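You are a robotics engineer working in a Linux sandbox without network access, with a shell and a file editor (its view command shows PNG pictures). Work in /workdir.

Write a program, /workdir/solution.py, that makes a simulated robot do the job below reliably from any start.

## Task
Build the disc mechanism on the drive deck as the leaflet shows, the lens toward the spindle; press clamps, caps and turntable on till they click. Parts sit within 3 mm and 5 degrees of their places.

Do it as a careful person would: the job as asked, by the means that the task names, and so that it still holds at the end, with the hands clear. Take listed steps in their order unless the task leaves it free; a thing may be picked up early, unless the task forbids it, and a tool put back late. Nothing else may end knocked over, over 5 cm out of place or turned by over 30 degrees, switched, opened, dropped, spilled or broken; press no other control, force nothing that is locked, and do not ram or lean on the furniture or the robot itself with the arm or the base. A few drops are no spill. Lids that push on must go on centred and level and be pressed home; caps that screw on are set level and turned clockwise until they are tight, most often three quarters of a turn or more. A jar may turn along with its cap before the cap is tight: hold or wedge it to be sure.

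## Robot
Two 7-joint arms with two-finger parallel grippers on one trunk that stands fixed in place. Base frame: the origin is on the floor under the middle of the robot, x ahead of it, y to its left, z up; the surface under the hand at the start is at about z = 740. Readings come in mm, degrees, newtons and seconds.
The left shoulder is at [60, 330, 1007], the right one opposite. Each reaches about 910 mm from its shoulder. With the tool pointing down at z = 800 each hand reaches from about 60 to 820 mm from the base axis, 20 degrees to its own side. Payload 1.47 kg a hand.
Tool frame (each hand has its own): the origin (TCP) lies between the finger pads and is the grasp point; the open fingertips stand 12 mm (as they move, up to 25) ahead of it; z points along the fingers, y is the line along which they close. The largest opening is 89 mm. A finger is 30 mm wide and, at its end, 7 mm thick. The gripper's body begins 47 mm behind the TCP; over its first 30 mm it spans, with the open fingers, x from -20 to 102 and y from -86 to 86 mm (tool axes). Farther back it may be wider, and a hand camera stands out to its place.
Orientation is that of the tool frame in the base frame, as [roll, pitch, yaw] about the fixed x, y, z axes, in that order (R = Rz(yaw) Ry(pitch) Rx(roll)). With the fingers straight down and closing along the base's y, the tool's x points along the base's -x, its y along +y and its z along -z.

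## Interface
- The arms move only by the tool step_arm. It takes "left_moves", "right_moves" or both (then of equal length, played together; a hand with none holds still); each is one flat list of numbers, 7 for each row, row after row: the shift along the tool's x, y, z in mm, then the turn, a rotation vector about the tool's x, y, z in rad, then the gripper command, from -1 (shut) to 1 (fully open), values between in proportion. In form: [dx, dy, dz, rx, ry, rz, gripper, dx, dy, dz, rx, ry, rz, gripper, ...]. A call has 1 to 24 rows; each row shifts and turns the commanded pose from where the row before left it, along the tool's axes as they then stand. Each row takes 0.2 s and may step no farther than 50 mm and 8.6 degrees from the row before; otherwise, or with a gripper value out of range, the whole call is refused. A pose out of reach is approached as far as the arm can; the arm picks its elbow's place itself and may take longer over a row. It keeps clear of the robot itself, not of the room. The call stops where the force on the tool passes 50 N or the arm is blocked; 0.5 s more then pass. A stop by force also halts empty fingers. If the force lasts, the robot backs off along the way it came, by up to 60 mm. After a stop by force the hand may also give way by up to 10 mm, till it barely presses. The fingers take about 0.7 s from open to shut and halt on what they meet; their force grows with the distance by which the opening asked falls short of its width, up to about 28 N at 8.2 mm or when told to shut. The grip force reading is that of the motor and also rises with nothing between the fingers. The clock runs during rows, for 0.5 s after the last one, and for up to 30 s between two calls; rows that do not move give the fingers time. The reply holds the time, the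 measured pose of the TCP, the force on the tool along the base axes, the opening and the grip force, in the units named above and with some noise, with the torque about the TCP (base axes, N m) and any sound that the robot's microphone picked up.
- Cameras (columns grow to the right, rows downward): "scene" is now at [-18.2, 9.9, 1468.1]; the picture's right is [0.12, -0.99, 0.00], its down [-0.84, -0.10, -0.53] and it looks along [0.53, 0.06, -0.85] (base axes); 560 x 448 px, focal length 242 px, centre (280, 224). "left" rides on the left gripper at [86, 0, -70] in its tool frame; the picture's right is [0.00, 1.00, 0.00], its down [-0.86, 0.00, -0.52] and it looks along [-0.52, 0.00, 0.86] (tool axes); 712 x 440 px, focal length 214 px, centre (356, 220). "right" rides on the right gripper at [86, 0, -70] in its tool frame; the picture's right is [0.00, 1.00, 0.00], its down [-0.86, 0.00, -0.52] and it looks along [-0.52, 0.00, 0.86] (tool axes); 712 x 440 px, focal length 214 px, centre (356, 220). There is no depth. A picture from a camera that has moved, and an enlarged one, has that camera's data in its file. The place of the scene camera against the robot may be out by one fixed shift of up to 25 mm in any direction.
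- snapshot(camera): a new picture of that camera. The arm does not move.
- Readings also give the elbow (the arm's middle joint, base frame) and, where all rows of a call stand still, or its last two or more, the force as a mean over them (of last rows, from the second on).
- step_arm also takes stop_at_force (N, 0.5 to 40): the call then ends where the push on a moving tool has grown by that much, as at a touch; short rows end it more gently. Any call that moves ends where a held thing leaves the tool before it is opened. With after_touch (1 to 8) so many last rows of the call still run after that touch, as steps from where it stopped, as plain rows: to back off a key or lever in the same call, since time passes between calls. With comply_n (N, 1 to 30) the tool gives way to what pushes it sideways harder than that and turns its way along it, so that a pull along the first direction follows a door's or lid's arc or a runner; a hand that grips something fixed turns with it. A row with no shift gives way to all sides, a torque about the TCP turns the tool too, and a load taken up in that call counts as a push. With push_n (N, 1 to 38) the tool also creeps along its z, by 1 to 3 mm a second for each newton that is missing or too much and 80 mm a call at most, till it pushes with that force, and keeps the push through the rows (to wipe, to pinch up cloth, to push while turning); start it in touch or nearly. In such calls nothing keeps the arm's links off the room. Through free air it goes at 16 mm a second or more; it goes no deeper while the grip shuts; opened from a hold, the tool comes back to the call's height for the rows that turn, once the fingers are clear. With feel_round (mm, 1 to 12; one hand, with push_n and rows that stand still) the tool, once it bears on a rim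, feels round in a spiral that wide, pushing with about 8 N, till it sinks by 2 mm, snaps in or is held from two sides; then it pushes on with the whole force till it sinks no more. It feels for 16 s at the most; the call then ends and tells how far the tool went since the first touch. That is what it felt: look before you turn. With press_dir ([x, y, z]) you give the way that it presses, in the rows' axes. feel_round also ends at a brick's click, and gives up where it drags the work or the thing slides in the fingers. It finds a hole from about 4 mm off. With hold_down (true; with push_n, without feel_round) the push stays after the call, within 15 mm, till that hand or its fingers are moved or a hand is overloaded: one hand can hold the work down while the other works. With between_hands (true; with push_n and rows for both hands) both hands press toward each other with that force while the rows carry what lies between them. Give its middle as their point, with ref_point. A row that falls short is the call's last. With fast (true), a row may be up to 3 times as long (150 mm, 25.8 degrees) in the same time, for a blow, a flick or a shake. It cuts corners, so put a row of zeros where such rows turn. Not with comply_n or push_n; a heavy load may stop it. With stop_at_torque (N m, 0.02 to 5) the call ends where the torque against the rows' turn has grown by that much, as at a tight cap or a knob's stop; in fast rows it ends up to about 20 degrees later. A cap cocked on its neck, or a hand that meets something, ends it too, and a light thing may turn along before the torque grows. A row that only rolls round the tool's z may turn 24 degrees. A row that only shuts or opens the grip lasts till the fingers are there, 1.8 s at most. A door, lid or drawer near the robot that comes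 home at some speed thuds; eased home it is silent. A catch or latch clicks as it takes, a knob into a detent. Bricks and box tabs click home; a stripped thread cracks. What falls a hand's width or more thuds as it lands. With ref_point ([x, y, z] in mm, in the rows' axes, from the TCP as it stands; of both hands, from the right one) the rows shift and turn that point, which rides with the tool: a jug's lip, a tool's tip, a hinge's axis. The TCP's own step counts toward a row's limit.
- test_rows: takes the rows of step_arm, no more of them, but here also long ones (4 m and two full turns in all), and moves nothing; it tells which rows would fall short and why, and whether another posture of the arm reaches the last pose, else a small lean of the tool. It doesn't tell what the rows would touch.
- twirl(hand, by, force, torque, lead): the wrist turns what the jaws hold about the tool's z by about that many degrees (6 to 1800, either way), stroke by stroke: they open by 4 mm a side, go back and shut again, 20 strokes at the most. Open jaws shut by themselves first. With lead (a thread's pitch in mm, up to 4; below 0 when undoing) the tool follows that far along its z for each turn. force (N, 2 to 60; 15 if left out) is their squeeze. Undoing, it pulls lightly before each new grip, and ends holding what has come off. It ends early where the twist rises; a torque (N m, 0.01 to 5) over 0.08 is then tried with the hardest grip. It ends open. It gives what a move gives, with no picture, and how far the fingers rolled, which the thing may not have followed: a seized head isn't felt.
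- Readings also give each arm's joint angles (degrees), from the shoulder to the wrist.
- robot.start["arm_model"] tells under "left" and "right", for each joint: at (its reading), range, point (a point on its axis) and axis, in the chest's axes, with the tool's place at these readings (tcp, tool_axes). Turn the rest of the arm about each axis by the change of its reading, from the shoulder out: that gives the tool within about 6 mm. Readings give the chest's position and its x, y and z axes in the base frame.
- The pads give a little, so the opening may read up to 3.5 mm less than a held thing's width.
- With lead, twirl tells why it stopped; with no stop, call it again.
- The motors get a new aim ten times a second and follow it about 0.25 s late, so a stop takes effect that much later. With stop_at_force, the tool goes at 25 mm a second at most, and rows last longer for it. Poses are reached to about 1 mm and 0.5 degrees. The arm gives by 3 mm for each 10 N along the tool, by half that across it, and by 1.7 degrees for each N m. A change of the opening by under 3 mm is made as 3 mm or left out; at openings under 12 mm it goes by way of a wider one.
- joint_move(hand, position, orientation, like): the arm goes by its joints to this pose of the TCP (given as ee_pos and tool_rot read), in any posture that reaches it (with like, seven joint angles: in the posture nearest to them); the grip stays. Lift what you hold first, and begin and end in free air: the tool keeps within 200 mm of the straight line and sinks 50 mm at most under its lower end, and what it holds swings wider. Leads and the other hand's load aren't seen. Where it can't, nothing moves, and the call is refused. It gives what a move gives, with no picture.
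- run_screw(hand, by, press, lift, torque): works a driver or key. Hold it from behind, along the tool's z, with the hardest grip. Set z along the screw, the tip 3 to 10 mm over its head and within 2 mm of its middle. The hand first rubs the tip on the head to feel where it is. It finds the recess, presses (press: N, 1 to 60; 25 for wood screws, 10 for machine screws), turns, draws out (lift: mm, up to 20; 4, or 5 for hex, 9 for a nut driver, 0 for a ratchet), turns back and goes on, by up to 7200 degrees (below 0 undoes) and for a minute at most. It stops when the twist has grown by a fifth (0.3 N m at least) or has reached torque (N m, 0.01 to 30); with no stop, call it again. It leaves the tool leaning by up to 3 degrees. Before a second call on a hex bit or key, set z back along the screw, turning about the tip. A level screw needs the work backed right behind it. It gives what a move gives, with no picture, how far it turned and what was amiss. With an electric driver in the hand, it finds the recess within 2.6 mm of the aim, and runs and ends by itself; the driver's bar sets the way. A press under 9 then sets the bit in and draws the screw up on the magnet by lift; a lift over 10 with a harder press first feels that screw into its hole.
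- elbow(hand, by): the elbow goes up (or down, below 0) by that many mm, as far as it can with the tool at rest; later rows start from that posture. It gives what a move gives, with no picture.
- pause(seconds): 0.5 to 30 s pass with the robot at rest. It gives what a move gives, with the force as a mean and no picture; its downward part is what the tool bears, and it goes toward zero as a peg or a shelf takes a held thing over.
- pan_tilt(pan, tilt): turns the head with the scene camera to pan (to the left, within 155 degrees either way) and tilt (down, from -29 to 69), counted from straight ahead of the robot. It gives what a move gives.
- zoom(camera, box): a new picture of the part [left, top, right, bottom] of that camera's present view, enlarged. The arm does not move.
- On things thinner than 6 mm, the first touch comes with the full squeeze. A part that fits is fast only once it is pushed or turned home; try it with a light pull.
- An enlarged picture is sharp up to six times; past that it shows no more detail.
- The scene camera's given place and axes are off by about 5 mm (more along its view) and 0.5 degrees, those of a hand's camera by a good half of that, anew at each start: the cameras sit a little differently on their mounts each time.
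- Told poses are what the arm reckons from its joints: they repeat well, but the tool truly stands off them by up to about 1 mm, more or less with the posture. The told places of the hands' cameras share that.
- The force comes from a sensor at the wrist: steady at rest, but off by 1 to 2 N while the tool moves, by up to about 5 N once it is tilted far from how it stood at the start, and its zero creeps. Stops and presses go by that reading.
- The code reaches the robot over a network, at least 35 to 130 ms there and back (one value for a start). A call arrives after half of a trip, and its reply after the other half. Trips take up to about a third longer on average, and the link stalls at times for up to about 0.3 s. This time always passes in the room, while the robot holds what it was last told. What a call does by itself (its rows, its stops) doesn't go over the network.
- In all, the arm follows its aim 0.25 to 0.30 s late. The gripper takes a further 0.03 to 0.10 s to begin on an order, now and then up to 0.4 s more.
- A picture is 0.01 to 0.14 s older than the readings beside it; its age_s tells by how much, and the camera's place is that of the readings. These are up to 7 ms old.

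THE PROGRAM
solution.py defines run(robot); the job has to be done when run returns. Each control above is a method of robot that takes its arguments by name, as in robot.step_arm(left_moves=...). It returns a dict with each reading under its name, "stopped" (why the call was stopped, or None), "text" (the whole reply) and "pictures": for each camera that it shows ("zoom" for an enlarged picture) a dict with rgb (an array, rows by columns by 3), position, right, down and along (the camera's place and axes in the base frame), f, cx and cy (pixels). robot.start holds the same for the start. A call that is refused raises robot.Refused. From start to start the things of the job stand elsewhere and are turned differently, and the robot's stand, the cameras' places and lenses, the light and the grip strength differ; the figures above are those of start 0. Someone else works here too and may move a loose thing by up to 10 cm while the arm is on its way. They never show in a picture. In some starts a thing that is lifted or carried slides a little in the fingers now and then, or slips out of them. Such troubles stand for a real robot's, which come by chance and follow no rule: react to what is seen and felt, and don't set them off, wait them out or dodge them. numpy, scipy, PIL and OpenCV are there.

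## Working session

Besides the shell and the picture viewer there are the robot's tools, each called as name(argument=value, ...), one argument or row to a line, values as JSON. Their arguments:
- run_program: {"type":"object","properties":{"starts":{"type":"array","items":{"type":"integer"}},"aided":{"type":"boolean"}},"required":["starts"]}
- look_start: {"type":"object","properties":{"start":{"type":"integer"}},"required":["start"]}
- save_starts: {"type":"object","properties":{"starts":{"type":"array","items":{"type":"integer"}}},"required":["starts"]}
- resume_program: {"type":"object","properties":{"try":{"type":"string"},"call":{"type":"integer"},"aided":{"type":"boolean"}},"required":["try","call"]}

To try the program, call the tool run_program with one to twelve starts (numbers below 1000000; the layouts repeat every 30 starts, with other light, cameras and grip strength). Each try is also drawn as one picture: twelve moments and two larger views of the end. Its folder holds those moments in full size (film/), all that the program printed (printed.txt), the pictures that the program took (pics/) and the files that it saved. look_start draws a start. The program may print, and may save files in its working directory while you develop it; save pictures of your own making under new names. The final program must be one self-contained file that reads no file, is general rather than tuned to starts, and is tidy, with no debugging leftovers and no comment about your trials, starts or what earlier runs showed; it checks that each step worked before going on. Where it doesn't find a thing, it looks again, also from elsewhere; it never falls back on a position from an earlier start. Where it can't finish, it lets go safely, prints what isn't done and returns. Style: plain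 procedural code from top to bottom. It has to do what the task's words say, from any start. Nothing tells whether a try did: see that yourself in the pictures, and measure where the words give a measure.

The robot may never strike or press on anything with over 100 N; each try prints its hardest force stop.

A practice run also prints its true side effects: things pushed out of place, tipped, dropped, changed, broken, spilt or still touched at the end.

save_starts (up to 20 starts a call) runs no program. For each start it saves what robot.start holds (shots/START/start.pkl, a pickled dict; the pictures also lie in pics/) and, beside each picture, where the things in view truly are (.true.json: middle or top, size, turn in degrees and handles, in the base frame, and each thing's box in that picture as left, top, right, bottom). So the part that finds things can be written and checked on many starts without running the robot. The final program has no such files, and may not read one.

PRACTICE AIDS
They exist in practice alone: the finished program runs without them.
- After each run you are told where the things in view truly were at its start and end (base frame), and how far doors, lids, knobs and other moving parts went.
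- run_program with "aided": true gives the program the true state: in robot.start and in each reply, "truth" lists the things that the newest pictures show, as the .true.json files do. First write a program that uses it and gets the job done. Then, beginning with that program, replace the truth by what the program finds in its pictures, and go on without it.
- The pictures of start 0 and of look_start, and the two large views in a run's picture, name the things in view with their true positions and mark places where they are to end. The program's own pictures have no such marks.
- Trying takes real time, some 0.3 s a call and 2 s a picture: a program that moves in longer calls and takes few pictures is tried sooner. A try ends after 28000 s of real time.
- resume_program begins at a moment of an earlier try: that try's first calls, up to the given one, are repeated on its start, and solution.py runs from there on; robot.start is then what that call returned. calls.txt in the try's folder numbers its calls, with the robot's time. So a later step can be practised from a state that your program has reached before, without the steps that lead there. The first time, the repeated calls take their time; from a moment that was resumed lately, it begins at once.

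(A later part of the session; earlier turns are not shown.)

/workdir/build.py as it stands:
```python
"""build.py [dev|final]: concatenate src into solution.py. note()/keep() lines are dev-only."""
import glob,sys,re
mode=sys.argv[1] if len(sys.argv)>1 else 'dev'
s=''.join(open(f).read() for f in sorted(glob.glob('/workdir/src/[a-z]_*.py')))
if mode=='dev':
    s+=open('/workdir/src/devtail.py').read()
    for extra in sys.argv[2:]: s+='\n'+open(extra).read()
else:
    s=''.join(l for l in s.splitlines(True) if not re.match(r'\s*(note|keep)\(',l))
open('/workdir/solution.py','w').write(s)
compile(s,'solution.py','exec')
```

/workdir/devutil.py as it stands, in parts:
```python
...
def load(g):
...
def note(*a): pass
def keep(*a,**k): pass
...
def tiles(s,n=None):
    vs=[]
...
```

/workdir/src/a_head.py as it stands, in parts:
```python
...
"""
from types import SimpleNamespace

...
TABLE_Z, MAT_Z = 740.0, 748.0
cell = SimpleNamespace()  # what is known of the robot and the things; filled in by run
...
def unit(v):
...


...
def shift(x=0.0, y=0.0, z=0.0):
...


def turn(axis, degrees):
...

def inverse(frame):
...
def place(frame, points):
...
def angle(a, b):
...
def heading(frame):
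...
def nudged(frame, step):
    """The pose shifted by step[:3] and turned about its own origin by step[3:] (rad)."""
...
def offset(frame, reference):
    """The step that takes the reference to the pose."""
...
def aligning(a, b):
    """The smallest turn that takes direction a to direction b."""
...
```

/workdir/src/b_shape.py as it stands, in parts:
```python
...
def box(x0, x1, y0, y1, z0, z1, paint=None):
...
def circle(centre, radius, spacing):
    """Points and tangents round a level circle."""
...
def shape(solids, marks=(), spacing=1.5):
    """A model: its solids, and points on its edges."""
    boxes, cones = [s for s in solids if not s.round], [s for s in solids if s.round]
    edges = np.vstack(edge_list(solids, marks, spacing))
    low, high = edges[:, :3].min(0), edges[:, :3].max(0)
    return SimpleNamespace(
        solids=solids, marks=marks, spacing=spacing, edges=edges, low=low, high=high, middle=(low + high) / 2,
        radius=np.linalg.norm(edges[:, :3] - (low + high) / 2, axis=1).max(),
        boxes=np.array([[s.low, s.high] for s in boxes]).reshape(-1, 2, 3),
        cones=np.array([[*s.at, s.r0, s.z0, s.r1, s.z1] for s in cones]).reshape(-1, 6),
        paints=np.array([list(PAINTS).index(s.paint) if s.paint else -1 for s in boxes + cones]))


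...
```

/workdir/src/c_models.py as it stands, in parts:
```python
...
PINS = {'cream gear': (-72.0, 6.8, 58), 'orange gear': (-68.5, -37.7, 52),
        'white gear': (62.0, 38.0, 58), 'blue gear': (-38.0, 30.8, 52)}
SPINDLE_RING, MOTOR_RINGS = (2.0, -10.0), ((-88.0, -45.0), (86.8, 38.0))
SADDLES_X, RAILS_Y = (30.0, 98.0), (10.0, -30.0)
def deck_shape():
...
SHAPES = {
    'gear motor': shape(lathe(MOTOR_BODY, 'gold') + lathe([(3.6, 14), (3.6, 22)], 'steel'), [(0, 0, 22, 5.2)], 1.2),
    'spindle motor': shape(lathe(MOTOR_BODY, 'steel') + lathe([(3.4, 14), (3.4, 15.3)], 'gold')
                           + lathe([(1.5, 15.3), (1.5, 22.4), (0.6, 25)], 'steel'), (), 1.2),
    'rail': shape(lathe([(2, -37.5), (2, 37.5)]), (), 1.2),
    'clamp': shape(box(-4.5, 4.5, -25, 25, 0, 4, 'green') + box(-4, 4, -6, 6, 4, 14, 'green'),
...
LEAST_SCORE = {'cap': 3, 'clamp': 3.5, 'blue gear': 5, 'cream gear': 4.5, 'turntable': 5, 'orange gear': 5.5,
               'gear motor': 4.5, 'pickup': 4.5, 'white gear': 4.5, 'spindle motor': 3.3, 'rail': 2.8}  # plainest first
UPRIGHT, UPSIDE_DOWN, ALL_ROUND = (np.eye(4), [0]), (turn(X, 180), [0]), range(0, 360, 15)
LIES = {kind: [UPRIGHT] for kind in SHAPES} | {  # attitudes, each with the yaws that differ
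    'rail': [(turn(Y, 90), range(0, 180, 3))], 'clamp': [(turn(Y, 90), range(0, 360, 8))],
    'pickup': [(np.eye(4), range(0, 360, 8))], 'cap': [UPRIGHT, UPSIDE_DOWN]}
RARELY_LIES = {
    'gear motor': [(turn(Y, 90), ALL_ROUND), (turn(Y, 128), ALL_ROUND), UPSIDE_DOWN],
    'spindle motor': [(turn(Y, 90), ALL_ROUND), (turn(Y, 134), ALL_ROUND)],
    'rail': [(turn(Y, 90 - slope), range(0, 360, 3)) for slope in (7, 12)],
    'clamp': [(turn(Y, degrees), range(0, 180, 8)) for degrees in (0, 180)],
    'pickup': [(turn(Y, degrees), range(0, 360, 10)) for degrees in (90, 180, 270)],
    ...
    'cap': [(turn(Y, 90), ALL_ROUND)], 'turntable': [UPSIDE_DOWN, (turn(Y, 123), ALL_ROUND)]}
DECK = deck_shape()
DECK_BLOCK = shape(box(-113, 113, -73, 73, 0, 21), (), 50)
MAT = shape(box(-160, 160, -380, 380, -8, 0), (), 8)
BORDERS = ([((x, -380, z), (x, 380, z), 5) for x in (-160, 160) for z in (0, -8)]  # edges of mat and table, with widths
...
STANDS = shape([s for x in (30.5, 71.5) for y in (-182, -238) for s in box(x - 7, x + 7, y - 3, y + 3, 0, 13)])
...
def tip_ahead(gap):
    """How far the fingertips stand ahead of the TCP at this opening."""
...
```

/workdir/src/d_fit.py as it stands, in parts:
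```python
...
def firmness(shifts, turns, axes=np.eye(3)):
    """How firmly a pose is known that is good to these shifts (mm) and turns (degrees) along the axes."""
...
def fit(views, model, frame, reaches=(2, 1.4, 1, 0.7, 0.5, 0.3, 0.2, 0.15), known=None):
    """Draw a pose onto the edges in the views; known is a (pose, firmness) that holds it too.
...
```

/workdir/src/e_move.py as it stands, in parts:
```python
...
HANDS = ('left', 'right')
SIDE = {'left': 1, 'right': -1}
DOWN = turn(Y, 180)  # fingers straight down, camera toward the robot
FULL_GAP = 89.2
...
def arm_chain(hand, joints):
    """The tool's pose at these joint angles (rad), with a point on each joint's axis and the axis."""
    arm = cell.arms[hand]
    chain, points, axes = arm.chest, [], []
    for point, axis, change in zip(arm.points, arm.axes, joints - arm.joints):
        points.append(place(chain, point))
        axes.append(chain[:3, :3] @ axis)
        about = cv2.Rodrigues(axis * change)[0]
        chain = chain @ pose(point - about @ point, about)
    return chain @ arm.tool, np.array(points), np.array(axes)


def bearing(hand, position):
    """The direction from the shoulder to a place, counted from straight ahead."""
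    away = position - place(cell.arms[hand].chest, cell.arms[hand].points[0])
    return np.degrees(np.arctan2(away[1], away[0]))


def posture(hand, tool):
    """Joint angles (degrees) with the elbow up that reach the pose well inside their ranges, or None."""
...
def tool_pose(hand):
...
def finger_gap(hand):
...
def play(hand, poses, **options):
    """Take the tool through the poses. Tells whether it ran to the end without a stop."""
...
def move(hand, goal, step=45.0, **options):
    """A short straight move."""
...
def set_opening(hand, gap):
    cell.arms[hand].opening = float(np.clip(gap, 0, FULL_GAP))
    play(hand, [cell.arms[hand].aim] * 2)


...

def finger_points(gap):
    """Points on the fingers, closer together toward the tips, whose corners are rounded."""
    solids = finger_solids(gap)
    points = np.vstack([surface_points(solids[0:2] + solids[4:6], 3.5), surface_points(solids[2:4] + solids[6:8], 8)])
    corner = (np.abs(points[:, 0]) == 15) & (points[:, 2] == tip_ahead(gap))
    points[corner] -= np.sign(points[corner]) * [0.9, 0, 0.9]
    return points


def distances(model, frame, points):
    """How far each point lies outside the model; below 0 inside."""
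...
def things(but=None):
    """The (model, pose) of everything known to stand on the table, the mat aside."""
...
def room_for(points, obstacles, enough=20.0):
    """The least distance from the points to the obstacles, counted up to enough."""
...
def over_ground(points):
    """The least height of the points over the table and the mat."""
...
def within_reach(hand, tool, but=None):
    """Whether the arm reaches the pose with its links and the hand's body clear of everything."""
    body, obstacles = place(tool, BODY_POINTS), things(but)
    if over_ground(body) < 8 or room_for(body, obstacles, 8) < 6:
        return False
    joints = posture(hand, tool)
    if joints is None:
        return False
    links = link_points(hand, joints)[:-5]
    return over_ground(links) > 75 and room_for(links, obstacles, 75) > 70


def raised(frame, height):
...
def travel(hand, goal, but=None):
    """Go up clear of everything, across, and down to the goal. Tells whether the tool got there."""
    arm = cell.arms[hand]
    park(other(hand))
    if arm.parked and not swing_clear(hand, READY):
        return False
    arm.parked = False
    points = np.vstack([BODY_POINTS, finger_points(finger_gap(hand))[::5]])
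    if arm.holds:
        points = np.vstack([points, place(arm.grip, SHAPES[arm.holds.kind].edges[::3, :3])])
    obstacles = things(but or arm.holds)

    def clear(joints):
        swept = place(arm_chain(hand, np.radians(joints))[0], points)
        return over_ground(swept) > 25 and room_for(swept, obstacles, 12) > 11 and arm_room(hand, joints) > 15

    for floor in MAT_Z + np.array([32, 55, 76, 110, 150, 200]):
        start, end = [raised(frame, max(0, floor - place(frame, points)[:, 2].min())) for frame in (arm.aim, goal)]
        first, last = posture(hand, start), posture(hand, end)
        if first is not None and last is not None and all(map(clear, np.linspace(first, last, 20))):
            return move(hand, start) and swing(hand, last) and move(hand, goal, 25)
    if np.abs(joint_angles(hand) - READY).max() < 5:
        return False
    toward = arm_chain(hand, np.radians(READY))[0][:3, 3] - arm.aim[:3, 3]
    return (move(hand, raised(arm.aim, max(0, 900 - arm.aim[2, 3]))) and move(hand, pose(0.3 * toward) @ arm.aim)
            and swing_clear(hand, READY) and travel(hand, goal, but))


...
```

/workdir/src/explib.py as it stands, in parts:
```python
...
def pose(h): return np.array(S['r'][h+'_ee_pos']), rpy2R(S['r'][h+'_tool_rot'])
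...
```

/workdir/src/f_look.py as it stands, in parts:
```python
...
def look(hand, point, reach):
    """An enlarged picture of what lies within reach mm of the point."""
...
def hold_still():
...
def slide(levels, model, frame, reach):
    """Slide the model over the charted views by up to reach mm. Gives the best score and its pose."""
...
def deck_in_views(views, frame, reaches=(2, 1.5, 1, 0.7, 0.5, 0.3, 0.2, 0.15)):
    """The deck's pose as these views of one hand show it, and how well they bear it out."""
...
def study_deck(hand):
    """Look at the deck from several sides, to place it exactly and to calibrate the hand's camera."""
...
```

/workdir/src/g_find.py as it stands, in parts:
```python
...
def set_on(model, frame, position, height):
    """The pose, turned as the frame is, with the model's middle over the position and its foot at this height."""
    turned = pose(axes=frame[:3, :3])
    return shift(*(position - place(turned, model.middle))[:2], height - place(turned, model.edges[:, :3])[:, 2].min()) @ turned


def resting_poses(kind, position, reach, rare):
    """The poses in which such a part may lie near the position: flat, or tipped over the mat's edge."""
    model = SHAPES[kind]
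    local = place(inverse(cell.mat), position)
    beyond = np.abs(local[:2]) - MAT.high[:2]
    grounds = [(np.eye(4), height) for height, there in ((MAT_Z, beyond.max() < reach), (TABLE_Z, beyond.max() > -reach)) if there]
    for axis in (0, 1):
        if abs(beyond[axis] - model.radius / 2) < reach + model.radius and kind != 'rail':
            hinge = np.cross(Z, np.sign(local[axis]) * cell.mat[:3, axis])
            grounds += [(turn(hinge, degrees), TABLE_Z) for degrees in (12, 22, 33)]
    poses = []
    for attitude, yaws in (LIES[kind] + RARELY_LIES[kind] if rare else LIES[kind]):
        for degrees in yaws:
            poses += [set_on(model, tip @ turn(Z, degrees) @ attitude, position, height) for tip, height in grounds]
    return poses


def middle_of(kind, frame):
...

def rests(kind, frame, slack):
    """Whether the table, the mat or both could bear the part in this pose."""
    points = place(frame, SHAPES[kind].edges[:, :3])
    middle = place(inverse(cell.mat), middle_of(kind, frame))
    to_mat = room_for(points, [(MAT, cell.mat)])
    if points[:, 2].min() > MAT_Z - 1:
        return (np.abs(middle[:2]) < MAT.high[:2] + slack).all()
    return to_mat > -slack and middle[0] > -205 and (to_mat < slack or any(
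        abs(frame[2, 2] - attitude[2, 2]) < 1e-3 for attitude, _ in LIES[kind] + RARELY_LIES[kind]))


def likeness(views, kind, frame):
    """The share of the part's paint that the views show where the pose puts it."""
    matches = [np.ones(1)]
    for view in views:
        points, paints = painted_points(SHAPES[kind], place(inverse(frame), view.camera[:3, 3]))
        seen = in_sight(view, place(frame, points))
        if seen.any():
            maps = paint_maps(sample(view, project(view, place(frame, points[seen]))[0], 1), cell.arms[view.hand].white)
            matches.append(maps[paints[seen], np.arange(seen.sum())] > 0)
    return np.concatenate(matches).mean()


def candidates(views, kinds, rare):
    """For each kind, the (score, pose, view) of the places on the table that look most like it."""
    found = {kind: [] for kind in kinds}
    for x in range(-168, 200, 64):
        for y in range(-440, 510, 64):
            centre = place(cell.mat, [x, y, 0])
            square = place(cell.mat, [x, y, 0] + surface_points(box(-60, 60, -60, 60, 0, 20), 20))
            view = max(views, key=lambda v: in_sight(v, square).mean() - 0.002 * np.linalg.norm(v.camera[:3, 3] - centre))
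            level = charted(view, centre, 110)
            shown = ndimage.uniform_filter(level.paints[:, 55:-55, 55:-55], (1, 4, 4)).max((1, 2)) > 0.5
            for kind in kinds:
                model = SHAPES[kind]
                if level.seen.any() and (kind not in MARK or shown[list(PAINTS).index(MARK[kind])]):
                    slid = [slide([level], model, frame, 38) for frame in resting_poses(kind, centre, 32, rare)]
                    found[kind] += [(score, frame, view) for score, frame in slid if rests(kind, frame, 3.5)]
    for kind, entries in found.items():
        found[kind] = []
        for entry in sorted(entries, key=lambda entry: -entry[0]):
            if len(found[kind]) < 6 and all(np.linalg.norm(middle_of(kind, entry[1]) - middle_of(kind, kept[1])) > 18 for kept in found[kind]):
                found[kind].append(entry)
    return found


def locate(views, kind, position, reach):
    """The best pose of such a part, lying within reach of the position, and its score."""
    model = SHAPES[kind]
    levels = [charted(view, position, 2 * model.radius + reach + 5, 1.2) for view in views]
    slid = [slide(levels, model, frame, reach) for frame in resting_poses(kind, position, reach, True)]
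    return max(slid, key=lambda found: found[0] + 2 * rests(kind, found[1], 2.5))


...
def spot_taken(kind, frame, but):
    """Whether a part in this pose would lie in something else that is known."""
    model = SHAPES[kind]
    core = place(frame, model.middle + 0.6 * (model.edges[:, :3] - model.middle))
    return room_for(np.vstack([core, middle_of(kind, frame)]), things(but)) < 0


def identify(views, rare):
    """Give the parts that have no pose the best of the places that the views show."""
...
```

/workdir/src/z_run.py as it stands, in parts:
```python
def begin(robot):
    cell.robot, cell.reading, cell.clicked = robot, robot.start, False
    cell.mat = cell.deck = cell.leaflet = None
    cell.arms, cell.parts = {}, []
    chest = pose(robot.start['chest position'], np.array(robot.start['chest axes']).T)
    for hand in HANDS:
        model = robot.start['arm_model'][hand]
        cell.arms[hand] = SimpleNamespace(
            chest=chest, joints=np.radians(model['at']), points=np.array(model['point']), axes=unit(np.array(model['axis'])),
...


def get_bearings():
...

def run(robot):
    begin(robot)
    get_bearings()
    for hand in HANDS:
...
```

```bash
cd /workdir
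python3 - <<'E'
p='src/c_models.py'; s=open(p).read()
s=s.replace("MAT = shape(box(-160, 160, -380, 380, -8, 0), (), 8)","MAT = shape(box(-160, 160, -380, 380, -40, 0), (), 8)")
s=s.replace("DECK = deck_shape()\n","""HOLDS = {  # upright grips: the width, the fingertips' height over the part's origin, and the yaws
    'gear motor': [(24, 7.5, ALL_ROUND)], 'spindle motor': [(24, 7.5, ALL_ROUND)], 'rail': [(4, -1.5, (0, 180))],
    'clamp': [(8, 5, (90, 270))], 'pickup': [(28, 8, (90, 270)), (28.6, 10.5, (0, 180))],
    'cap': [(13, 2.5, ALL_ROUND)], 'turntable': [(14, 3.5, ALL_ROUND)]} | {gear: [(13, 5.8, ALL_ROUND)] for gear in PINS}
STEPS = (  # the leaflet's order: the kind, its seat on the deck, and how far over its seat it first meets the deck
    [('gear motor', shift(*ring, 20), 6) for ring in MOTOR_RINGS] + [('spindle motor', shift(*SPINDLE_RING, 20), 6)]
    + [('rail', shift(64, y, 31.7) @ turn(Y, 90), 4.5) for y in RAILS_Y]
    + [('clamp', shift(x, -10, 34), 8) for x in SADDLES_X] + [('pickup', shift(64, -10, 27.5), 7)]
    + [(gear, shift(x, y, 35.1), top - 35.1) for gear, (x, y, top) in PINS.items()]
    + [('cap', shift(*PINS[gear][:2], 50), 8) for gear in ('cream gear', 'white gear')]
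    + [('turntable', shift(*SPINDLE_RING, 36), 9)])
CLICKS = ('clamp', 'cap', 'turntable')
DECK = deck_shape()
""")
open(p,'w').write(s)

p='src/g_find.py'; s=open(p).read()
a=s.index('def rests'); b=s.index('def likeness')
s=s[:a]+'''def rests(kind, frame, slack):
    """Whether the part could lie in this pose: by itself, or leaning on the mat, a stand or the deck."""
    points = place(frame, SHAPES[kind].points)
    middle = place(inverse(cell.mat), middle_of(kind, frame))
    on_mat = points[:, 2].min() > MAT_Z - 1
    if middle[0] < -205 or on_mat and (np.abs(middle[:2]) > MAT.high[:2] + slack).any():
        return False
    apart = room_for(points, [(STANDS, cell.mat), (DECK, cell.deck)] + [(MAT, cell.mat)] * (not on_mat))
    attitudes = LIES[kind] + (RARELY_LIES[kind] if kind != 'rail' else [])
    return apart > -slack and (apart < slack or any(abs(frame[2, 2] - attitude[2, 2]) < 1e-3 for attitude, _ in attitudes))


'''+s[b:]
s=s.replace("(model.edges[:, :3] - model.middle))","(model.points - model.middle))").replace("place(turned, model.edges[:, :3])","place(turned, model.points)")
s+='''def sweep(hand):
    """Pictures of this hand's side of the table, strip by strip."""
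    views = []
    set_opening(hand, FULL_GAP)
    for y in np.arange(-375, 430, 133)[::SIDE[hand]]:
        tool = cell.mat @ shift(-10, y, 0) @ turn(Z, -90 * SIDE[hand]) @ shift(50, 0, 220) @ DOWN
        if SIDE[hand] * place(cell.mat, y * Y)[1] > 0 and travel(hand, tool):
            hold_still()
            views += [look(hand, place(cell.mat, [x, y, 0]), 105) for x in (-100, 85)]
            keep('tile', views[-2:])
    return views


def levelled(kind, frame):
    """The pose with a slight tilt taken out, as the part lies flat."""
    for attitude, _ in LIES[kind] + [UPRIGHT] * (kind != 'rail'):
        if kind in ('clamp', 'pickup') or abs(attitude[2, 2]) > 0.9:
            axis, wanted = frame[:3, :3] @ attitude[2, :3], Z
        else:
            axis, wanted = frame[:3, 2], frame[:3, 2] * [1, 1, 0]
        if angle(axis, wanted) < 3.5:
            middle = pose(middle_of(kind, frame))
            return middle @ aligning(axis, wanted) @ inverse(middle) @ frame
    return frame


def stereo_views(hand, point, reach, facing):
    """Two close pictures of a place, taken side by side with the tool turned about as in facing."""
    for height in (150, 190, 240):
        for degrees in sorted(range(-150, 181, 30), key=abs):
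            middle = shift(*point[:2], MAT_Z) @ turn(Z, heading(facing) + 180 + degrees) @ shift(60, 0, height - 70) @ DOWN
            pair = [middle @ shift(y=y) for y in (-50, 50)]
            pair.sort(key=lambda tool: np.linalg.norm(tool[:3, 3] - cell.arms[hand].aim[:3, 3]))
            fingers = finger_points(cell.arms[hand].opening)
            if all(room_for(place(tool, fingers), things()) > 8 and within_reach(hand, tool) for tool in (*pair, middle)):
                if not travel(hand, pair[0]):
                    continue
                hold_still()
                first = look(hand, point, reach)
                move(hand, pair[1])
                hold_still()
                return [first, look(hand, point, reach)]
    return []


def examine(hand, part, facing):
    """Look closely at where the part should lie and take its exact pose. Tells whether it is there."""
    model, position = SHAPES[part.kind], middle_of(part.kind, part.frame)
    views = stereo_views(hand, position, model.radius + 22, facing)
    if not views:
        return False
    score, rough = locate(views, part.kind, position, 16)
    frame, support = fit(views, model, rough, known=(rough, firmness(2, 5)))
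    note('examine', part.kind, score, support, likeness(views, part.kind, frame), frame, offset(frame, rough))
    keep('examine', views, kind=part.kind, frame=frame, position=position)
    if score < LEAST_SCORE[part.kind] or spot_taken(part.kind, frame, part):
        return False
    part.frame = levelled(part.kind, frame)
    return True


'''
open(p,'w').write(s)

p='src/b_shape.py'; s=open(p).read()
s=s.replace("""    low, high = edges[:, :3].min(0), edges[:, :3].max(0)
""","""    low, high = edges[:, :3].min(0), edges[:, :3].max(0)
    hoops = [circle(np.array([*s.at, z]), s.r0, 3) for s in cones for z in np.arange(s.z0 + 3, s.z1 - 1, 3)]
""").replace("edges=edges, low=low, high=high, middle=(low + high) / 2,\n        radius","edges=edges, points=np.vstack([edges, *hoops])[:, :3],\n        low=low, high=high, middle=(low + high) / 2, radius")
open(p,'w').write(s)

p='src/e_move.py'; s=open(p).read()
s=s.replace("place(arm.grip, SHAPES[arm.holds.kind].edges[::3, :3])","place(arm.grip, SHAPES[arm.holds.kind].points[::3])")
s=s.replace("""    cell.arms[hand].opening = float(np.clip(gap, 0, FULL_GAP))
    play(hand, [cell.arms[hand].aim] * 2)
""","""    arm = cell.arms[hand]
    if arm.opening != min(gap, FULL_GAP):
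        arm.opening = float(min(gap, FULL_GAP))
        play(hand, [arm.aim] * 2)


def settle(hand, goal):
    \"\"\"Take out what the tool is still short of a pose that it has nearly reached.\"\"\"
    for _ in range(4):
        error = offset(goal, tool_pose(hand))
        if np.linalg.norm(error[:3] * [1, 1, 0.5]) < 0.3 and np.linalg.norm(error[3:]) < 0.008:
            break
        if not move(hand, nudged(cell.arms[hand].aim, error)):
            return False
    return True
""")
s=s.replace("""    return over_ground(links) > 75 and room_for(links, obstacles, 75) > 70
""","""    low = links[14:][links[14:, 2] < 1130]
    return (over_ground(links) > 75 and room_for(links, obstacles, 75) > 70
            and (np.linalg.norm(low[:, :2] - links[0, :2], axis=1) > 190).all())
""")
open(p,'w').write(s)
E
cat > src/h_plan.py <<'E'
# ---------------------------------------------------------------- choosing grips

def finger_room(tool, gaps, but):
    """The room that the fingers have at these openings, at the pose and on the way in to it."""
    points = np.vstack([finger_points(gap) for gap in gaps])
    points = place(tool, np.vstack([points, *[finger_points(max(gaps))[::2] - back * Z for back in (14, 30)]]))
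    return room_for(points, things(but), 6), over_ground(points)


def strain(hand, tool, but):
    """How awkward the pose is for the arm; inf where it has no room or cannot reach."""
    if not within_reach(hand, tool, but) or not within_reach(hand, raised(tool @ shift(z=-25), 30), but):
        return np.inf
    joints = posture(hand, tool)
    return abs(joints[6]) / 150 + abs(joints[4]) / 40 + max(0, 55 - joints[3]) / 8


def upright_grips(kind):
    """The grips from above, each with the tool's pose in the part's frame."""
    upright = turn(Y, -90) if kind == 'rail' else np.eye(4)
    return [SimpleNamespace(tool=upright @ turn(Z, degrees) @ shift(aside, 0, height + tip_ahead(width)) @ DOWN,
                            width=width, cost=abs(aside) / 3 + 2 * rank)
            for rank, (width, height, yaws) in enumerate(HOLDS[kind]) for degrees in yaws
            for aside in ((0, -6, 6, -11, 11, -20, 20, -30, 30, -40, 40) if kind == 'rail' else (0, -8, 8))]


def righting_grips(kind, frame):
    """Grips across a part that lies on its side or head, such that tilting the tool stands it up."""
    model = SHAPES[kind]
    if kind == 'rail':
        crossings = [(side * frame[:3, 2], 75, 0) for side in (-1, 1)]
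    elif kind in ('clamp', 'pickup'):
        crossings = [(side * frame[:3, axis], 2 * model.high[axis], 2 if kind == 'clamp' else 7.7)
                     for axis in ((1,) if kind == 'clamp' else (0, 1)) for side in (-1, 1)]
    else:
        widest = max(model.cones, key=lambda cone: cone[2] + cone[4])
        across = frame[:3, 0] if abs(frame[2, 2]) > 0.99 else unit(np.cross(frame[:3, 2], Z))
        crossings = [(turn(frame[:3, 2], degrees)[:3, :3] @ across, 2 * widest[2], (widest[3] + widest[5]) / 2)
                     for degrees in range(0, 360, 30 if abs(frame[2, 2]) > 0.99 else 180)]
    grips = []
    for across, width, height in crossings:
        forward = unit(np.cross(across, -Z))
        for pitch in (0, -15, -30) if abs(across[2]) < 0.5 else ():
            for aside in (11.5, 8, 0, -8):
                tool = pose(place(frame, height * Z), np.column_stack([forward, across, np.cross(forward, across)]))
                tool = tool @ turn(Y, pitch) @ shift(aside, 0, -tip_ahead(width))
                spare = over_ground(place(tool, finger_points(width))) - (0.3 if kind == 'rail' else 1.2)
                if spare > (1 if kind == 'rail' else 2):
                    grip = SimpleNamespace(tool=inverse(frame) @ tool @ shift(z=min(spare, 7)), width=width)
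                    _, tilt, drop = setting_down(kind, inverse(grip.tool), width)
                    grip.cost = tilt / 5 + 1.5 * drop + (abs(aside) / 8 if kind != 'clamp' else 0)
                    grips.append(grip)
    return grips


def setting_down(kind, held, width):
    """How to set down a part that is held in this pose, as nearly upright as the hand can tilt.

    Gives the tool's pose over a spot at the origin, the tilt that is left, and how far the part drops.
    """
    up = held[:3, 2]
    pitch = 0 if kind == 'rail' else np.clip((np.degrees(np.arctan2(up[0], -up[2])) + 150) % 360 - 150, -30, 60)
    tool = DOWN @ turn(Y, pitch)
    lowest_finger = place(tool, finger_points(width))[:, 2].min()
    lowest_part = place(tool @ held, SHAPES[kind].points)[:, 2].min()
    tool = shift(*-middle_of(kind, tool @ held)[:2], -min(lowest_finger, lowest_part)) @ tool
    return tool, 0 if kind == 'rail' else angle((tool @ held)[:3, 2], Z), max(0, lowest_part - lowest_finger)


def seat_poses(kind, seat):
    """All the poses in which the part is home, in the base frame."""
    yaws = {'pickup': [0], 'rail': [0, 180], 'clamp': [0, 180]}.get(kind, ALL_ROUND)
    return [cell.deck @ pose(seat[:3, 3]) @ turn(Z, degrees) @ pose(axes=seat[:3, :3]) for degrees in yaws]


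def release_gap(width):
    return max(width + 5, 12.5)


def best_seating(hand, part, seat, grip, memo):
    """The cost of setting the part in with this grip, and the part's pose for that."""
    found = []
    for home in seat_poses(part.kind, seat):
        tool = home @ grip.tool
        key = (hand, *tool[:3].round(2).ravel())
        if key not in memo:
            room = finger_room(tool, (grip.width, release_gap(grip.width)), part)[0]
            memo[key] = 6 / room + strain(hand, tool, part) if room > 0.4 else np.inf
        found.append((memo[key], home))
    return min(found, key=lambda entry: entry[0])


def best_taking(hand, part, grip):
    """The cost of taking the part with this grip, and the opening to come down with."""
    tool, found = part.frame @ grip.tool, []
    for spare in (12, 8, 5):
        opening = min(max(grip.width + spare, 12.5), FULL_GAP)
        room, height = finger_room(tool, (grip.width, opening), part)
        if room > 0.8 and height > (-0.9 if part.kind == 'rail' else 0.3):
            found.append((8 / room + 16 / spare, opening))
    if not found:
        return np.inf, None
    return min(found)[0] + strain(hand, tool, part), min(found)[1]


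def choose_grip(part, seat):
    """The best way to take the part: straight to its seat, or else to set it down better first."""
    upright = upright_grips(part.kind) if (part.frame @ upright_grips(part.kind)[0].tool)[2, 2] < -0.7 else []
    memo, best = {}, SimpleNamespace(cost=np.inf)
    for direct, grips in ((True, upright), (False, upright + righting_grips(part.kind, part.frame))):
        for hand in HANDS:
            for grip in grips:
                cost = grip.cost + cell.arms[hand].parked + 3 * part.failed.count(hand)
                seating, home = best_seating(hand, part, seat, grip, memo) if direct else (0, None)
                if cost + seating + 2.5 < best.cost:
                    taking, opening = best_taking(hand, part, grip)
                    if cost + seating + taking < best.cost:
                        best = SimpleNamespace(cost=cost + seating + taking, hand=hand, tool=grip.tool, width=grip.width,
                                               opening=opening, home=home)
        if best.cost < np.inf:
            return best
    return None


def free_spots(hand, part, seat):
    """Poses of the tool that set the held part down on a free place of the mat, the best first."""
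    arm = cell.arms[hand]
    over_spot = setting_down(part.kind, arm.grip, arm.width)[0]
    grips = [grip for grip in upright_grips(part.kind) if grip.cost == 0]
    memo = {}
    hands = [h for h in HANDS if any(best_seating(h, part, seat, grip, memo)[0] < np.inf for grip in grips)]
    spots = place(cell.mat, np.mgrid[-130:131:20, -350:351:20, 0:1].reshape(3, -1).T)
    room = np.min([distances(model, frame, spots + 5 * Z) for model, frame in things(part)], axis=0)
    costs = np.linalg.norm(spots - arm.aim[:3, 3], axis=1) - 10 * np.minimum(room, 60)
    for index in np.argsort(costs):
        if room[index] > SHAPES[part.kind].radius + 8:
            options = []
            for degrees in range(0, 360, 30):
                tool = pose(spots[index]) @ turn(Z, degrees) @ over_spot
                if finger_room(tool, (arm.width, min(arm.width + 12, FULL_GAP)), part)[0] > 5:
                    options.append((strain(hand, tool, part), tool))
            for cost, tool in sorted(options, key=lambda option: option[0])[:3]:
                if cost < 3.5:
                    standing = SimpleNamespace(kind=part.kind, frame=landed(part.kind, tool @ arm.grip))
                    if any(strain(h, standing.frame @ grip.tool, part) < 4 for h in hands for grip in grips[::5] + grips[1:2]):
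                        yield tool


def landed(kind, frame):
    """Where a part that is let go in this pose should come to stand."""
    upright = frame if kind == 'rail' else aligning(frame[:3, 2], Z) @ frame
    return set_on(SHAPES[kind], upright, middle_of(kind, frame), MAT_Z)


E
cat > src/i_handle.py <<'E'
# ---------------------------------------------------------------- handling the parts

def still_held(hand):
    arm = cell.arms[hand]
    return max(arm.width - 4.5, 0.7) < finger_gap(hand) < arm.width + 3


def let_go(hand, gap, back=30):
    """Open the fingers and draw them back."""
    arm = cell.arms[hand]
    set_opening(hand, gap)
    arm.holds = None
    move(hand, arm.aim @ shift(z=-back), 10)


def take(part, plan):
    """Come down on the part, grip it and lift it. Tells whether it is in the fingers."""
    hand, arm, model = plan.hand, cell.arms[plan.hand], SHAPES[part.kind]
    set_opening(hand, plan.opening)
    if not travel(hand, part.frame @ plan.tool @ shift(z=-30)):
        return False
    hold_still()
    view = look(hand, middle_of(part.kind, part.frame), model.radius + 8)
    frame, support = fit([view], model, part.frame, (1.4, 1, 0.7, 0.5, 0.3), (part.frame, firmness((1.5, 1.5, 0.05), 0.3)))
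    note('last look', support, offset(frame, part.frame))
    keep('last', [view], kind=part.kind, frame=frame)
    if support < 0.3:
        return False
    part.frame = pose(frame[:3, 3], part.frame[:3, :3])
    goal = part.frame @ plan.tool
    settle(hand, goal @ shift(z=-20))
    move(hand, arm.aim @ shift(z=20), 5, stop_at_force=5)
    short = place(inverse(tool_pose(hand)), goal[:3, 3])[2]
    note('down', offset(tool_pose(hand), goal), cell.reading[hand + '_force'])
    if short > 1.8:
        move(hand, arm.aim @ shift(z=-30))
        return False
    set_opening(hand, 0)
    arm.holds, arm.width, arm.grip = part, plan.width, inverse(plan.tool)
    note('gripped', finger_gap(hand), cell.reading[hand + '_finger_force'], cell.reading[hand + '_force'])
    if still_held(hand) and move(hand, raised(arm.aim, 20), 7) and still_held(hand):
        return True
    let_go(hand, plan.opening)
    return False


def set_down(hand, part, seat):
    """Stand the held part on a free place of the mat."""
    arm = cell.arms[hand]
    for _, tool in zip(range(5), free_spots(hand, part, seat)):
        note('set down', tool, posture(hand, tool))
        arrived = travel(hand, raised(tool, 12))
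        if not still_held(hand):
            break
        if arrived:
            move(hand, raised(tool, -3), 3, stop_at_force=3)
            note('touch', offset(tool_pose(hand), tool), cell.reading[hand + '_force'])
            move(hand, raised(arm.aim, 0.7))
            break
    part.frame = landed(part.kind, tool_pose(hand) @ arm.grip)
    set_opening(hand, max(arm.width + 12, 16))
    arm.holds = None
    move(hand, raised(arm.aim, 35), 10)


def sight_in_hand(hand, part, home):
    """Measure the held part and the deck in one camera. Gives the part's seat as that camera has it."""
    arm, model = cell.arms[hand], SHAPES[part.kind]
    hold_still()
    tool = tool_pose(hand)
    guess = tool @ arm.grip
    close = look(hand, middle_of(part.kind, guess), model.radius + 6)
    frame, support = fit([close], model, guess, known=(guess, firmness((2, 0.5, 1), (0.5, 3, 0.5), tool[:3, :3])))
    part.frame, arm.grip = frame, inverse(tool) @ frame
    views = [look(hand, home[:3, 3], 45), look(hand, place(cell.deck, 20 * Z), 125)]
    deck, deck_support = deck_in_views(views, cell.deck)
    note('in hand', support, offset(inverse(tool) @ frame, inverse(tool) @ guess), 'deck', deck_support, offset(deck, cell.deck))
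    keep('hover', [close] + views, kind=part.kind, frame=frame, deck=deck)
    return deck @ inverse(cell.deck) @ home


def set_in(hand, part, home, entry):
    """Carry the held part over its seat, line it up, lower it and press it home if it clicks."""
    arm = cell.arms[hand]
    if not travel(hand, raised(home, entry + 8) @ inverse(arm.grip)) or not still_held(hand):
        return False
    seen = sight_in_hand(hand, part, home)
    goal = seen @ inverse(arm.grip)
    settle(hand, raised(goal, entry + 2.5))
    cell.clicked = False
    move(hand, raised(arm.aim, -entry - 5.5), 3, stop_at_force=5)
    note('lowered', offset(tool_pose(hand), goal), cell.reading[hand + '_force'])
    if part.kind in CLICKS:
        play(hand, [arm.aim] * 8, push_n=25)
        note('pressed', offset(tool_pose(hand), goal), cell.reading[hand + '_force'], cell.clicked)
    let_go(hand, release_gap(arm.width))
    part.frame = home
    hold_still()
    keep('placed', [look(hand, home[:3, 3], 35)], kind=part.kind, frame=seen)
    return True


def assemble(kind, seat, entry):
    part = next(part for part in cell.parts if part.kind == kind and part.seat is None)
    for _ in range(4):
        plan = choose_grip(part, seat)
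        if not examine(plan.hand, part, part.frame @ plan.tool):
            continue
        plan = choose_grip(part, seat)
        note('plan', plan.hand, plan.cost, plan.opening, plan.home is not None, part.frame @ plan.tool)
        if not take(part, plan):
            continue
        if plan.home is None:
            set_down(plan.hand, part, seat)
        elif set_in(plan.hand, part, plan.home, entry):
            part.seat = seat
            return True
    return False


E
python3 - <<'E'
p='/workdir/src/z_run.py'; s=open(p).read()
a=s.index('def run(robot)')
s=s[:a]+'''def survey():
    views = []
    for hand in HANDS:
        study_deck(hand)
        views += sweep(hand)
    identify(views, False)


def build(steps):
    for kind, seat, entry in steps:
        keep('step', [], index=len(STEPS) - len(steps))
        done = assemble(kind, seat, entry)
        note('STEP', kind, done)
        if not done:
            return


def run(robot):
    begin(robot)
    get_bearings()
    survey()
    build(STEPS)
'''
s=s.replace("cell.arms, cell.parts = {}, []","cell.arms, cell.parts = {}, [SimpleNamespace(kind=kind, frame=None, seat=None, failed=[]) for kind, _, _ in STEPS]")
open(p,'w').write(s)
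E
cat > t4.py <<'E'
from devutil import *
import devutil
for s in map(int,sys.argv[1:]):
    vs=tiles(s)
    f='v/parts%d.pkl'%s
    if os.path.exists(f): cell.parts=pickle.load(open(f,'rb'))
    else:
        cell.parts=[SimpleNamespace(kind=kind, frame=None, seat=None, failed=[]) for kind, _, _ in STEPS]
        identify(vs,False); pickle.dump(cell.parts,open(f,'wb'))
    out=[]; t0=time.time()
    for part,(k,seat,e) in zip(cell.parts,STEPS):
        p=choose_grip(part,seat); o=k[:4]
        if p is not None and p.home is None:
            arm=cell.arms[p.hand]; arm.grip=inverse(p.tool); arm.width=p.width; arm.aim=part.frame@p.tool
            o+=' %s%.0f t%.0f d%.1f>'%(p.hand[0],p.cost,*setting_down(k,arm.grip,p.width)[1:])
            t=next(free_spots(p.hand,part,seat),None)
            if t is None: o+='NOSPOT'; p=None
            else:
                o+='(%.0f)'%np.linalg.norm(t[:2,3]-arm.aim[:2,3])
                part.frame=landed(k,t@arm.grip); p=choose_grip(part,seat)
        o+=' NONE' if p is None else ' %s%.0f%s'%(p.hand[0],p.cost,'' if p.home is not None else ' AGAIN')
        if p: 
            for h in HANDS: cell.arms[h].parked=h!=p.hand
        part.frame=cell.deck@seat; out.append(o)
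    print(s,'%.0fs'%(time.time()-t0),'; '.join(out))
E
export OMP_NUM_THREADS=1 OPENBLAS_NUM_THREADS=1; (python3 t4.py 2 18 16 7 8 > o1.txt 2>&1 & python3 t4.py 15 10 11 13 17 > o2.txt 2>&1; wait); cat o1.txt o2.txt
```

```text
2 92s gear r7; gear r8; spin r7; rail r5; rail r5; clam r15 t60 d0.2>(11) r6; clam r9 t30 d0.0>(115) r5; pick r7; crea l22 t90 d0.0>(69) l5; oran l21 t90 d0.0>(212) l6; whit l5; blue l22 t90 d0.6>(209) l5; cap l5; cap l5; turn l5
18 70s gear r7; gear r13 t35 d1.2>(191) r7; spin r7; rail r5; rail r4; clam r9 t30 d0.0>(26) r5; clam r9 t30 d0.0>(26) r5; pick r11; crea l5; oran l21 t90 d0.0>(19) l7; whit l4; blue l5; cap l33 t105 d5.2>(41) l6; cap l5; turn l4
16 88s gear r6; gear r7; spin r7; rail r4; rail r4; clam r9 t30 d0.0>(309) r6; clam r9 t30 d0.0>(15) r6; pick r7; crea l5; oran l6; whit r5; blue l23 t90 d0.3>(190) l6; cap l5; cap r6; turn r4
7 92s gear r7; gear r7; spin r7; rail r5; rail r5; clam r9 t30 d0.0>(169) r5; clam r10 t30 d0.0>(13) r6; pick r7; crea l27 t112 d0.0>(240) l5; oran l21 t90 d0.0>(196) l6; whit l4; blue r8; cap l6; cap l5; turn NONE
8 75s gear l8; gear r9; spin l8; rail r6; rail r4; clam l11 t30 d0.0>(43) r6; clam r10 t30 d0.0>(115) r5; pick r7; crea l22 t90 d0.0>(216) l5; oran r11; whit l5; blue l5; cap l5; cap r6; turn NONE
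15 70s gear r6; gear r8; spin r8; rail r4; rail r10; clam r9 t30 d0.0>(99) r6; clam r9 t30 d0.0>(63) r6; pick r10; crea r4; oran l22 t90 d0.0>(195) l7; whit r5; blue r6; cap l6; cap l5; turn l4
10 61s gear l12; gear l7; spin l7; rail r6 t0 d0.0>(93) l5; rail r10 t0 d0.0>(29) r5; clam NONE; clam NONE; pick r6; crea l5; oran l6; whit l4; blue l22 t90 d0.6>(124) l5; cap l5; cap l5; turn l4
11 117s gear r7; gear r3 t0 d0.0>NOSPOT NONE; spin r7; rail r5; rail r4; clam r9 t30 d0.0>(18) r5; clam r9 t30 d0.0>(22) r6; pick r7; crea l6; oran l21 t90 d0.0>(23) l6; whit l8; blue l5; cap l5; cap l9; turn r6
13 60s gear r8; gear r7; spin r7; rail r5; rail r5; clam l21 t75 d0.0>(65) l8; clam l16 t62 d0.0>(60) l6; pick l7; crea r5; oran r7; whit l5; blue l5; cap r6; cap l6; turn l4
17 71s gear r7; gear r7; spin r7; rail r4; rail r5; clam r9 t30 d0.0>(87) r6; clam r9 t30 d0.0>(188) r6; pick r6; crea l5; oran l21 t90 d0.0>(81) l6; whit l21 t90 d0.0>(116) l4; blue l5; cap l5; cap l5; turn l4
```

```bash
cd /workdir && python3 - <<'E'
p='src/a_head.py'; s=open(p).read()
s=s.replace("from types import","from functools import lru_cache\nfrom types import"); open(p,'w').write(s)
p='src/e_move.py'; s=open(p).read()
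s=s.replace("def finger_points(gap):","@lru_cache\ndef finger_points(gap):").replace("finger_points(finger_gap(hand))[::5]","finger_points(round(finger_gap(hand)))[::5]")
open(p,'w').write(s)
p='src/g_find.py'; s=open(p).read()
s=s.replace("""    slid = [slide(levels, model, frame, reach) for frame in resting_poses(kind, position, reach, True)]
    return max(slid, key=lambda found: found[0] + 2 * rests(kind, found[1], 2.5))
""","""    found = []
    for lies, doubt in ((LIES, 0), (RARELY_LIES, 0.1 if kind == 'rail' else 1)):
        slid = sorted((slide(levels, model, frame, reach) for frame in resting_poses(kind, position, reach, lies[kind])),
                      key=lambda entry: -entry[0])
        found += [(score - doubt - 2 * (not rests(kind, frame, 2.5)), score, frame) for score, frame in slid[:40]]
    return max(found, key=lambda entry: entry[0])[1:]
""")
s=s.replace("def resting_poses(kind, position, reach, rare):","def resting_poses(kind, position, reach, lies):").replace("in (LIES[kind] + RARELY_LIES[kind] if rare else LIES[kind]):","in lies:")
s=s.replace("""                    slid = [slide([level], model, frame, 38) for frame in resting_poses(kind, centre, 32, rare)]""","""                    lies = LIES[kind] + RARELY_LIES[kind] * rare
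                    slid = [slide([level], model, frame, 38) for frame in resting_poses(kind, centre, 32, lies)]""")
open(p,'w').write(s)
E
python3 build.py dev; rm v/parts*.pkl; export OMP_NUM_THREADS=1 OPENBLAS_NUM_THREADS=1; (python3 -m cProfile -s tottime t4.py 17 > o1.txt 2>&1 &)
```

```text
(no output)
```

run_program(
  starts=[0],
)

```text
start 0: the program ran to its end; ended at 255 s after 173 calls; force stops 0; side effects: none; picture: runs/013_start0/film.png
truly, at the start (base frame, mm): drive deck middle [452.0, -7.0, 777.0], turned -176.0 degrees; silver spindle motor middle [332.0, -168.0, 760.0], turned 139.0 degrees; gold gear motor middle [425.0, -299.0, 759.0], turned -1.0 degrees; gold gear motor middle [495.0, -317.0, 759.0], turned -176.0 degrees; large cream gear middle [499.0, 245.0, 755.0], turned -89.0 degrees; white gear middle [354.0, 262.0, 755.0], turned -66.0 degrees; orange gear middle [502.0, 432.0, 755.0], turned 30.0 degrees; small blue gear middle [508.0, 321.0, 755.0], turned -22.0 degrees; steel guide rail middle [461.0, -164.0, 750.0], turned 29.0 degrees; steel guide rail middle [595.0, -158.0, 750.0], turned -55.0 degrees; laser pickup middle [320.0, -266.0, 757.0], turned -180.0 degrees; red gear cap middle [420.0, 493.0, 746.0], turned 26.0 degrees; red gear cap middle [436.0, 237.0, 754.0], turned 11.0 degrees; green rail clamp middle [514.0, -233.0, 752.0], turned 129.0 degrees; green rail clamp middle [491.0, -281.0, 752.0], turned 117.0 degrees; black turntable middle [290.0, 327.0, 752.0], turned 64.0 degrees
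truly, at the end (base frame, mm): drive deck middle [452.0, -7.0, 777.0], turned -176.0 degrees; silver spindle motor middle [383.0, -191.0, 760.0], turned 131.0 degrees; gold gear motor middle [537.0, 44.0, 779.0], turned 24.0 degrees; gold gear motor middle [368.0, -51.0, 779.0], turned -153.0 degrees; large cream gear middle [499.0, 245.0, 755.0], turned -89.0 degrees; white gear middle [354.0, 262.0, 755.0], turned -66.0 degrees; orange gear middle [502.0, 432.0, 755.0], turned 30.0 degrees; small blue gear middle [508.0, 321.0, 755.0], turned -22.0 degrees; steel guide rail middle [461.0, -164.0, 750.0], turned 29.0 degrees; steel guide rail middle [595.0, -158.0, 750.0], turned -55.0 degrees; laser pickup middle [320.0, -266.0, 757.0], turned -180.0 degrees; red gear cap middle [420.0, 493.0, 746.0], turned 26.0 degrees; red gear cap middle [436.0, 237.0, 754.0], turned 11.0 degrees; green rail clamp middle [514.0, -233.0, 752.0], turned 129.0 degrees; green rail clamp middle [491.0, -281.0, 752.0], turned 117.0 degrees; black turntable middle [290.0, 327.0, 752.0], turned 64.0 degrees
```

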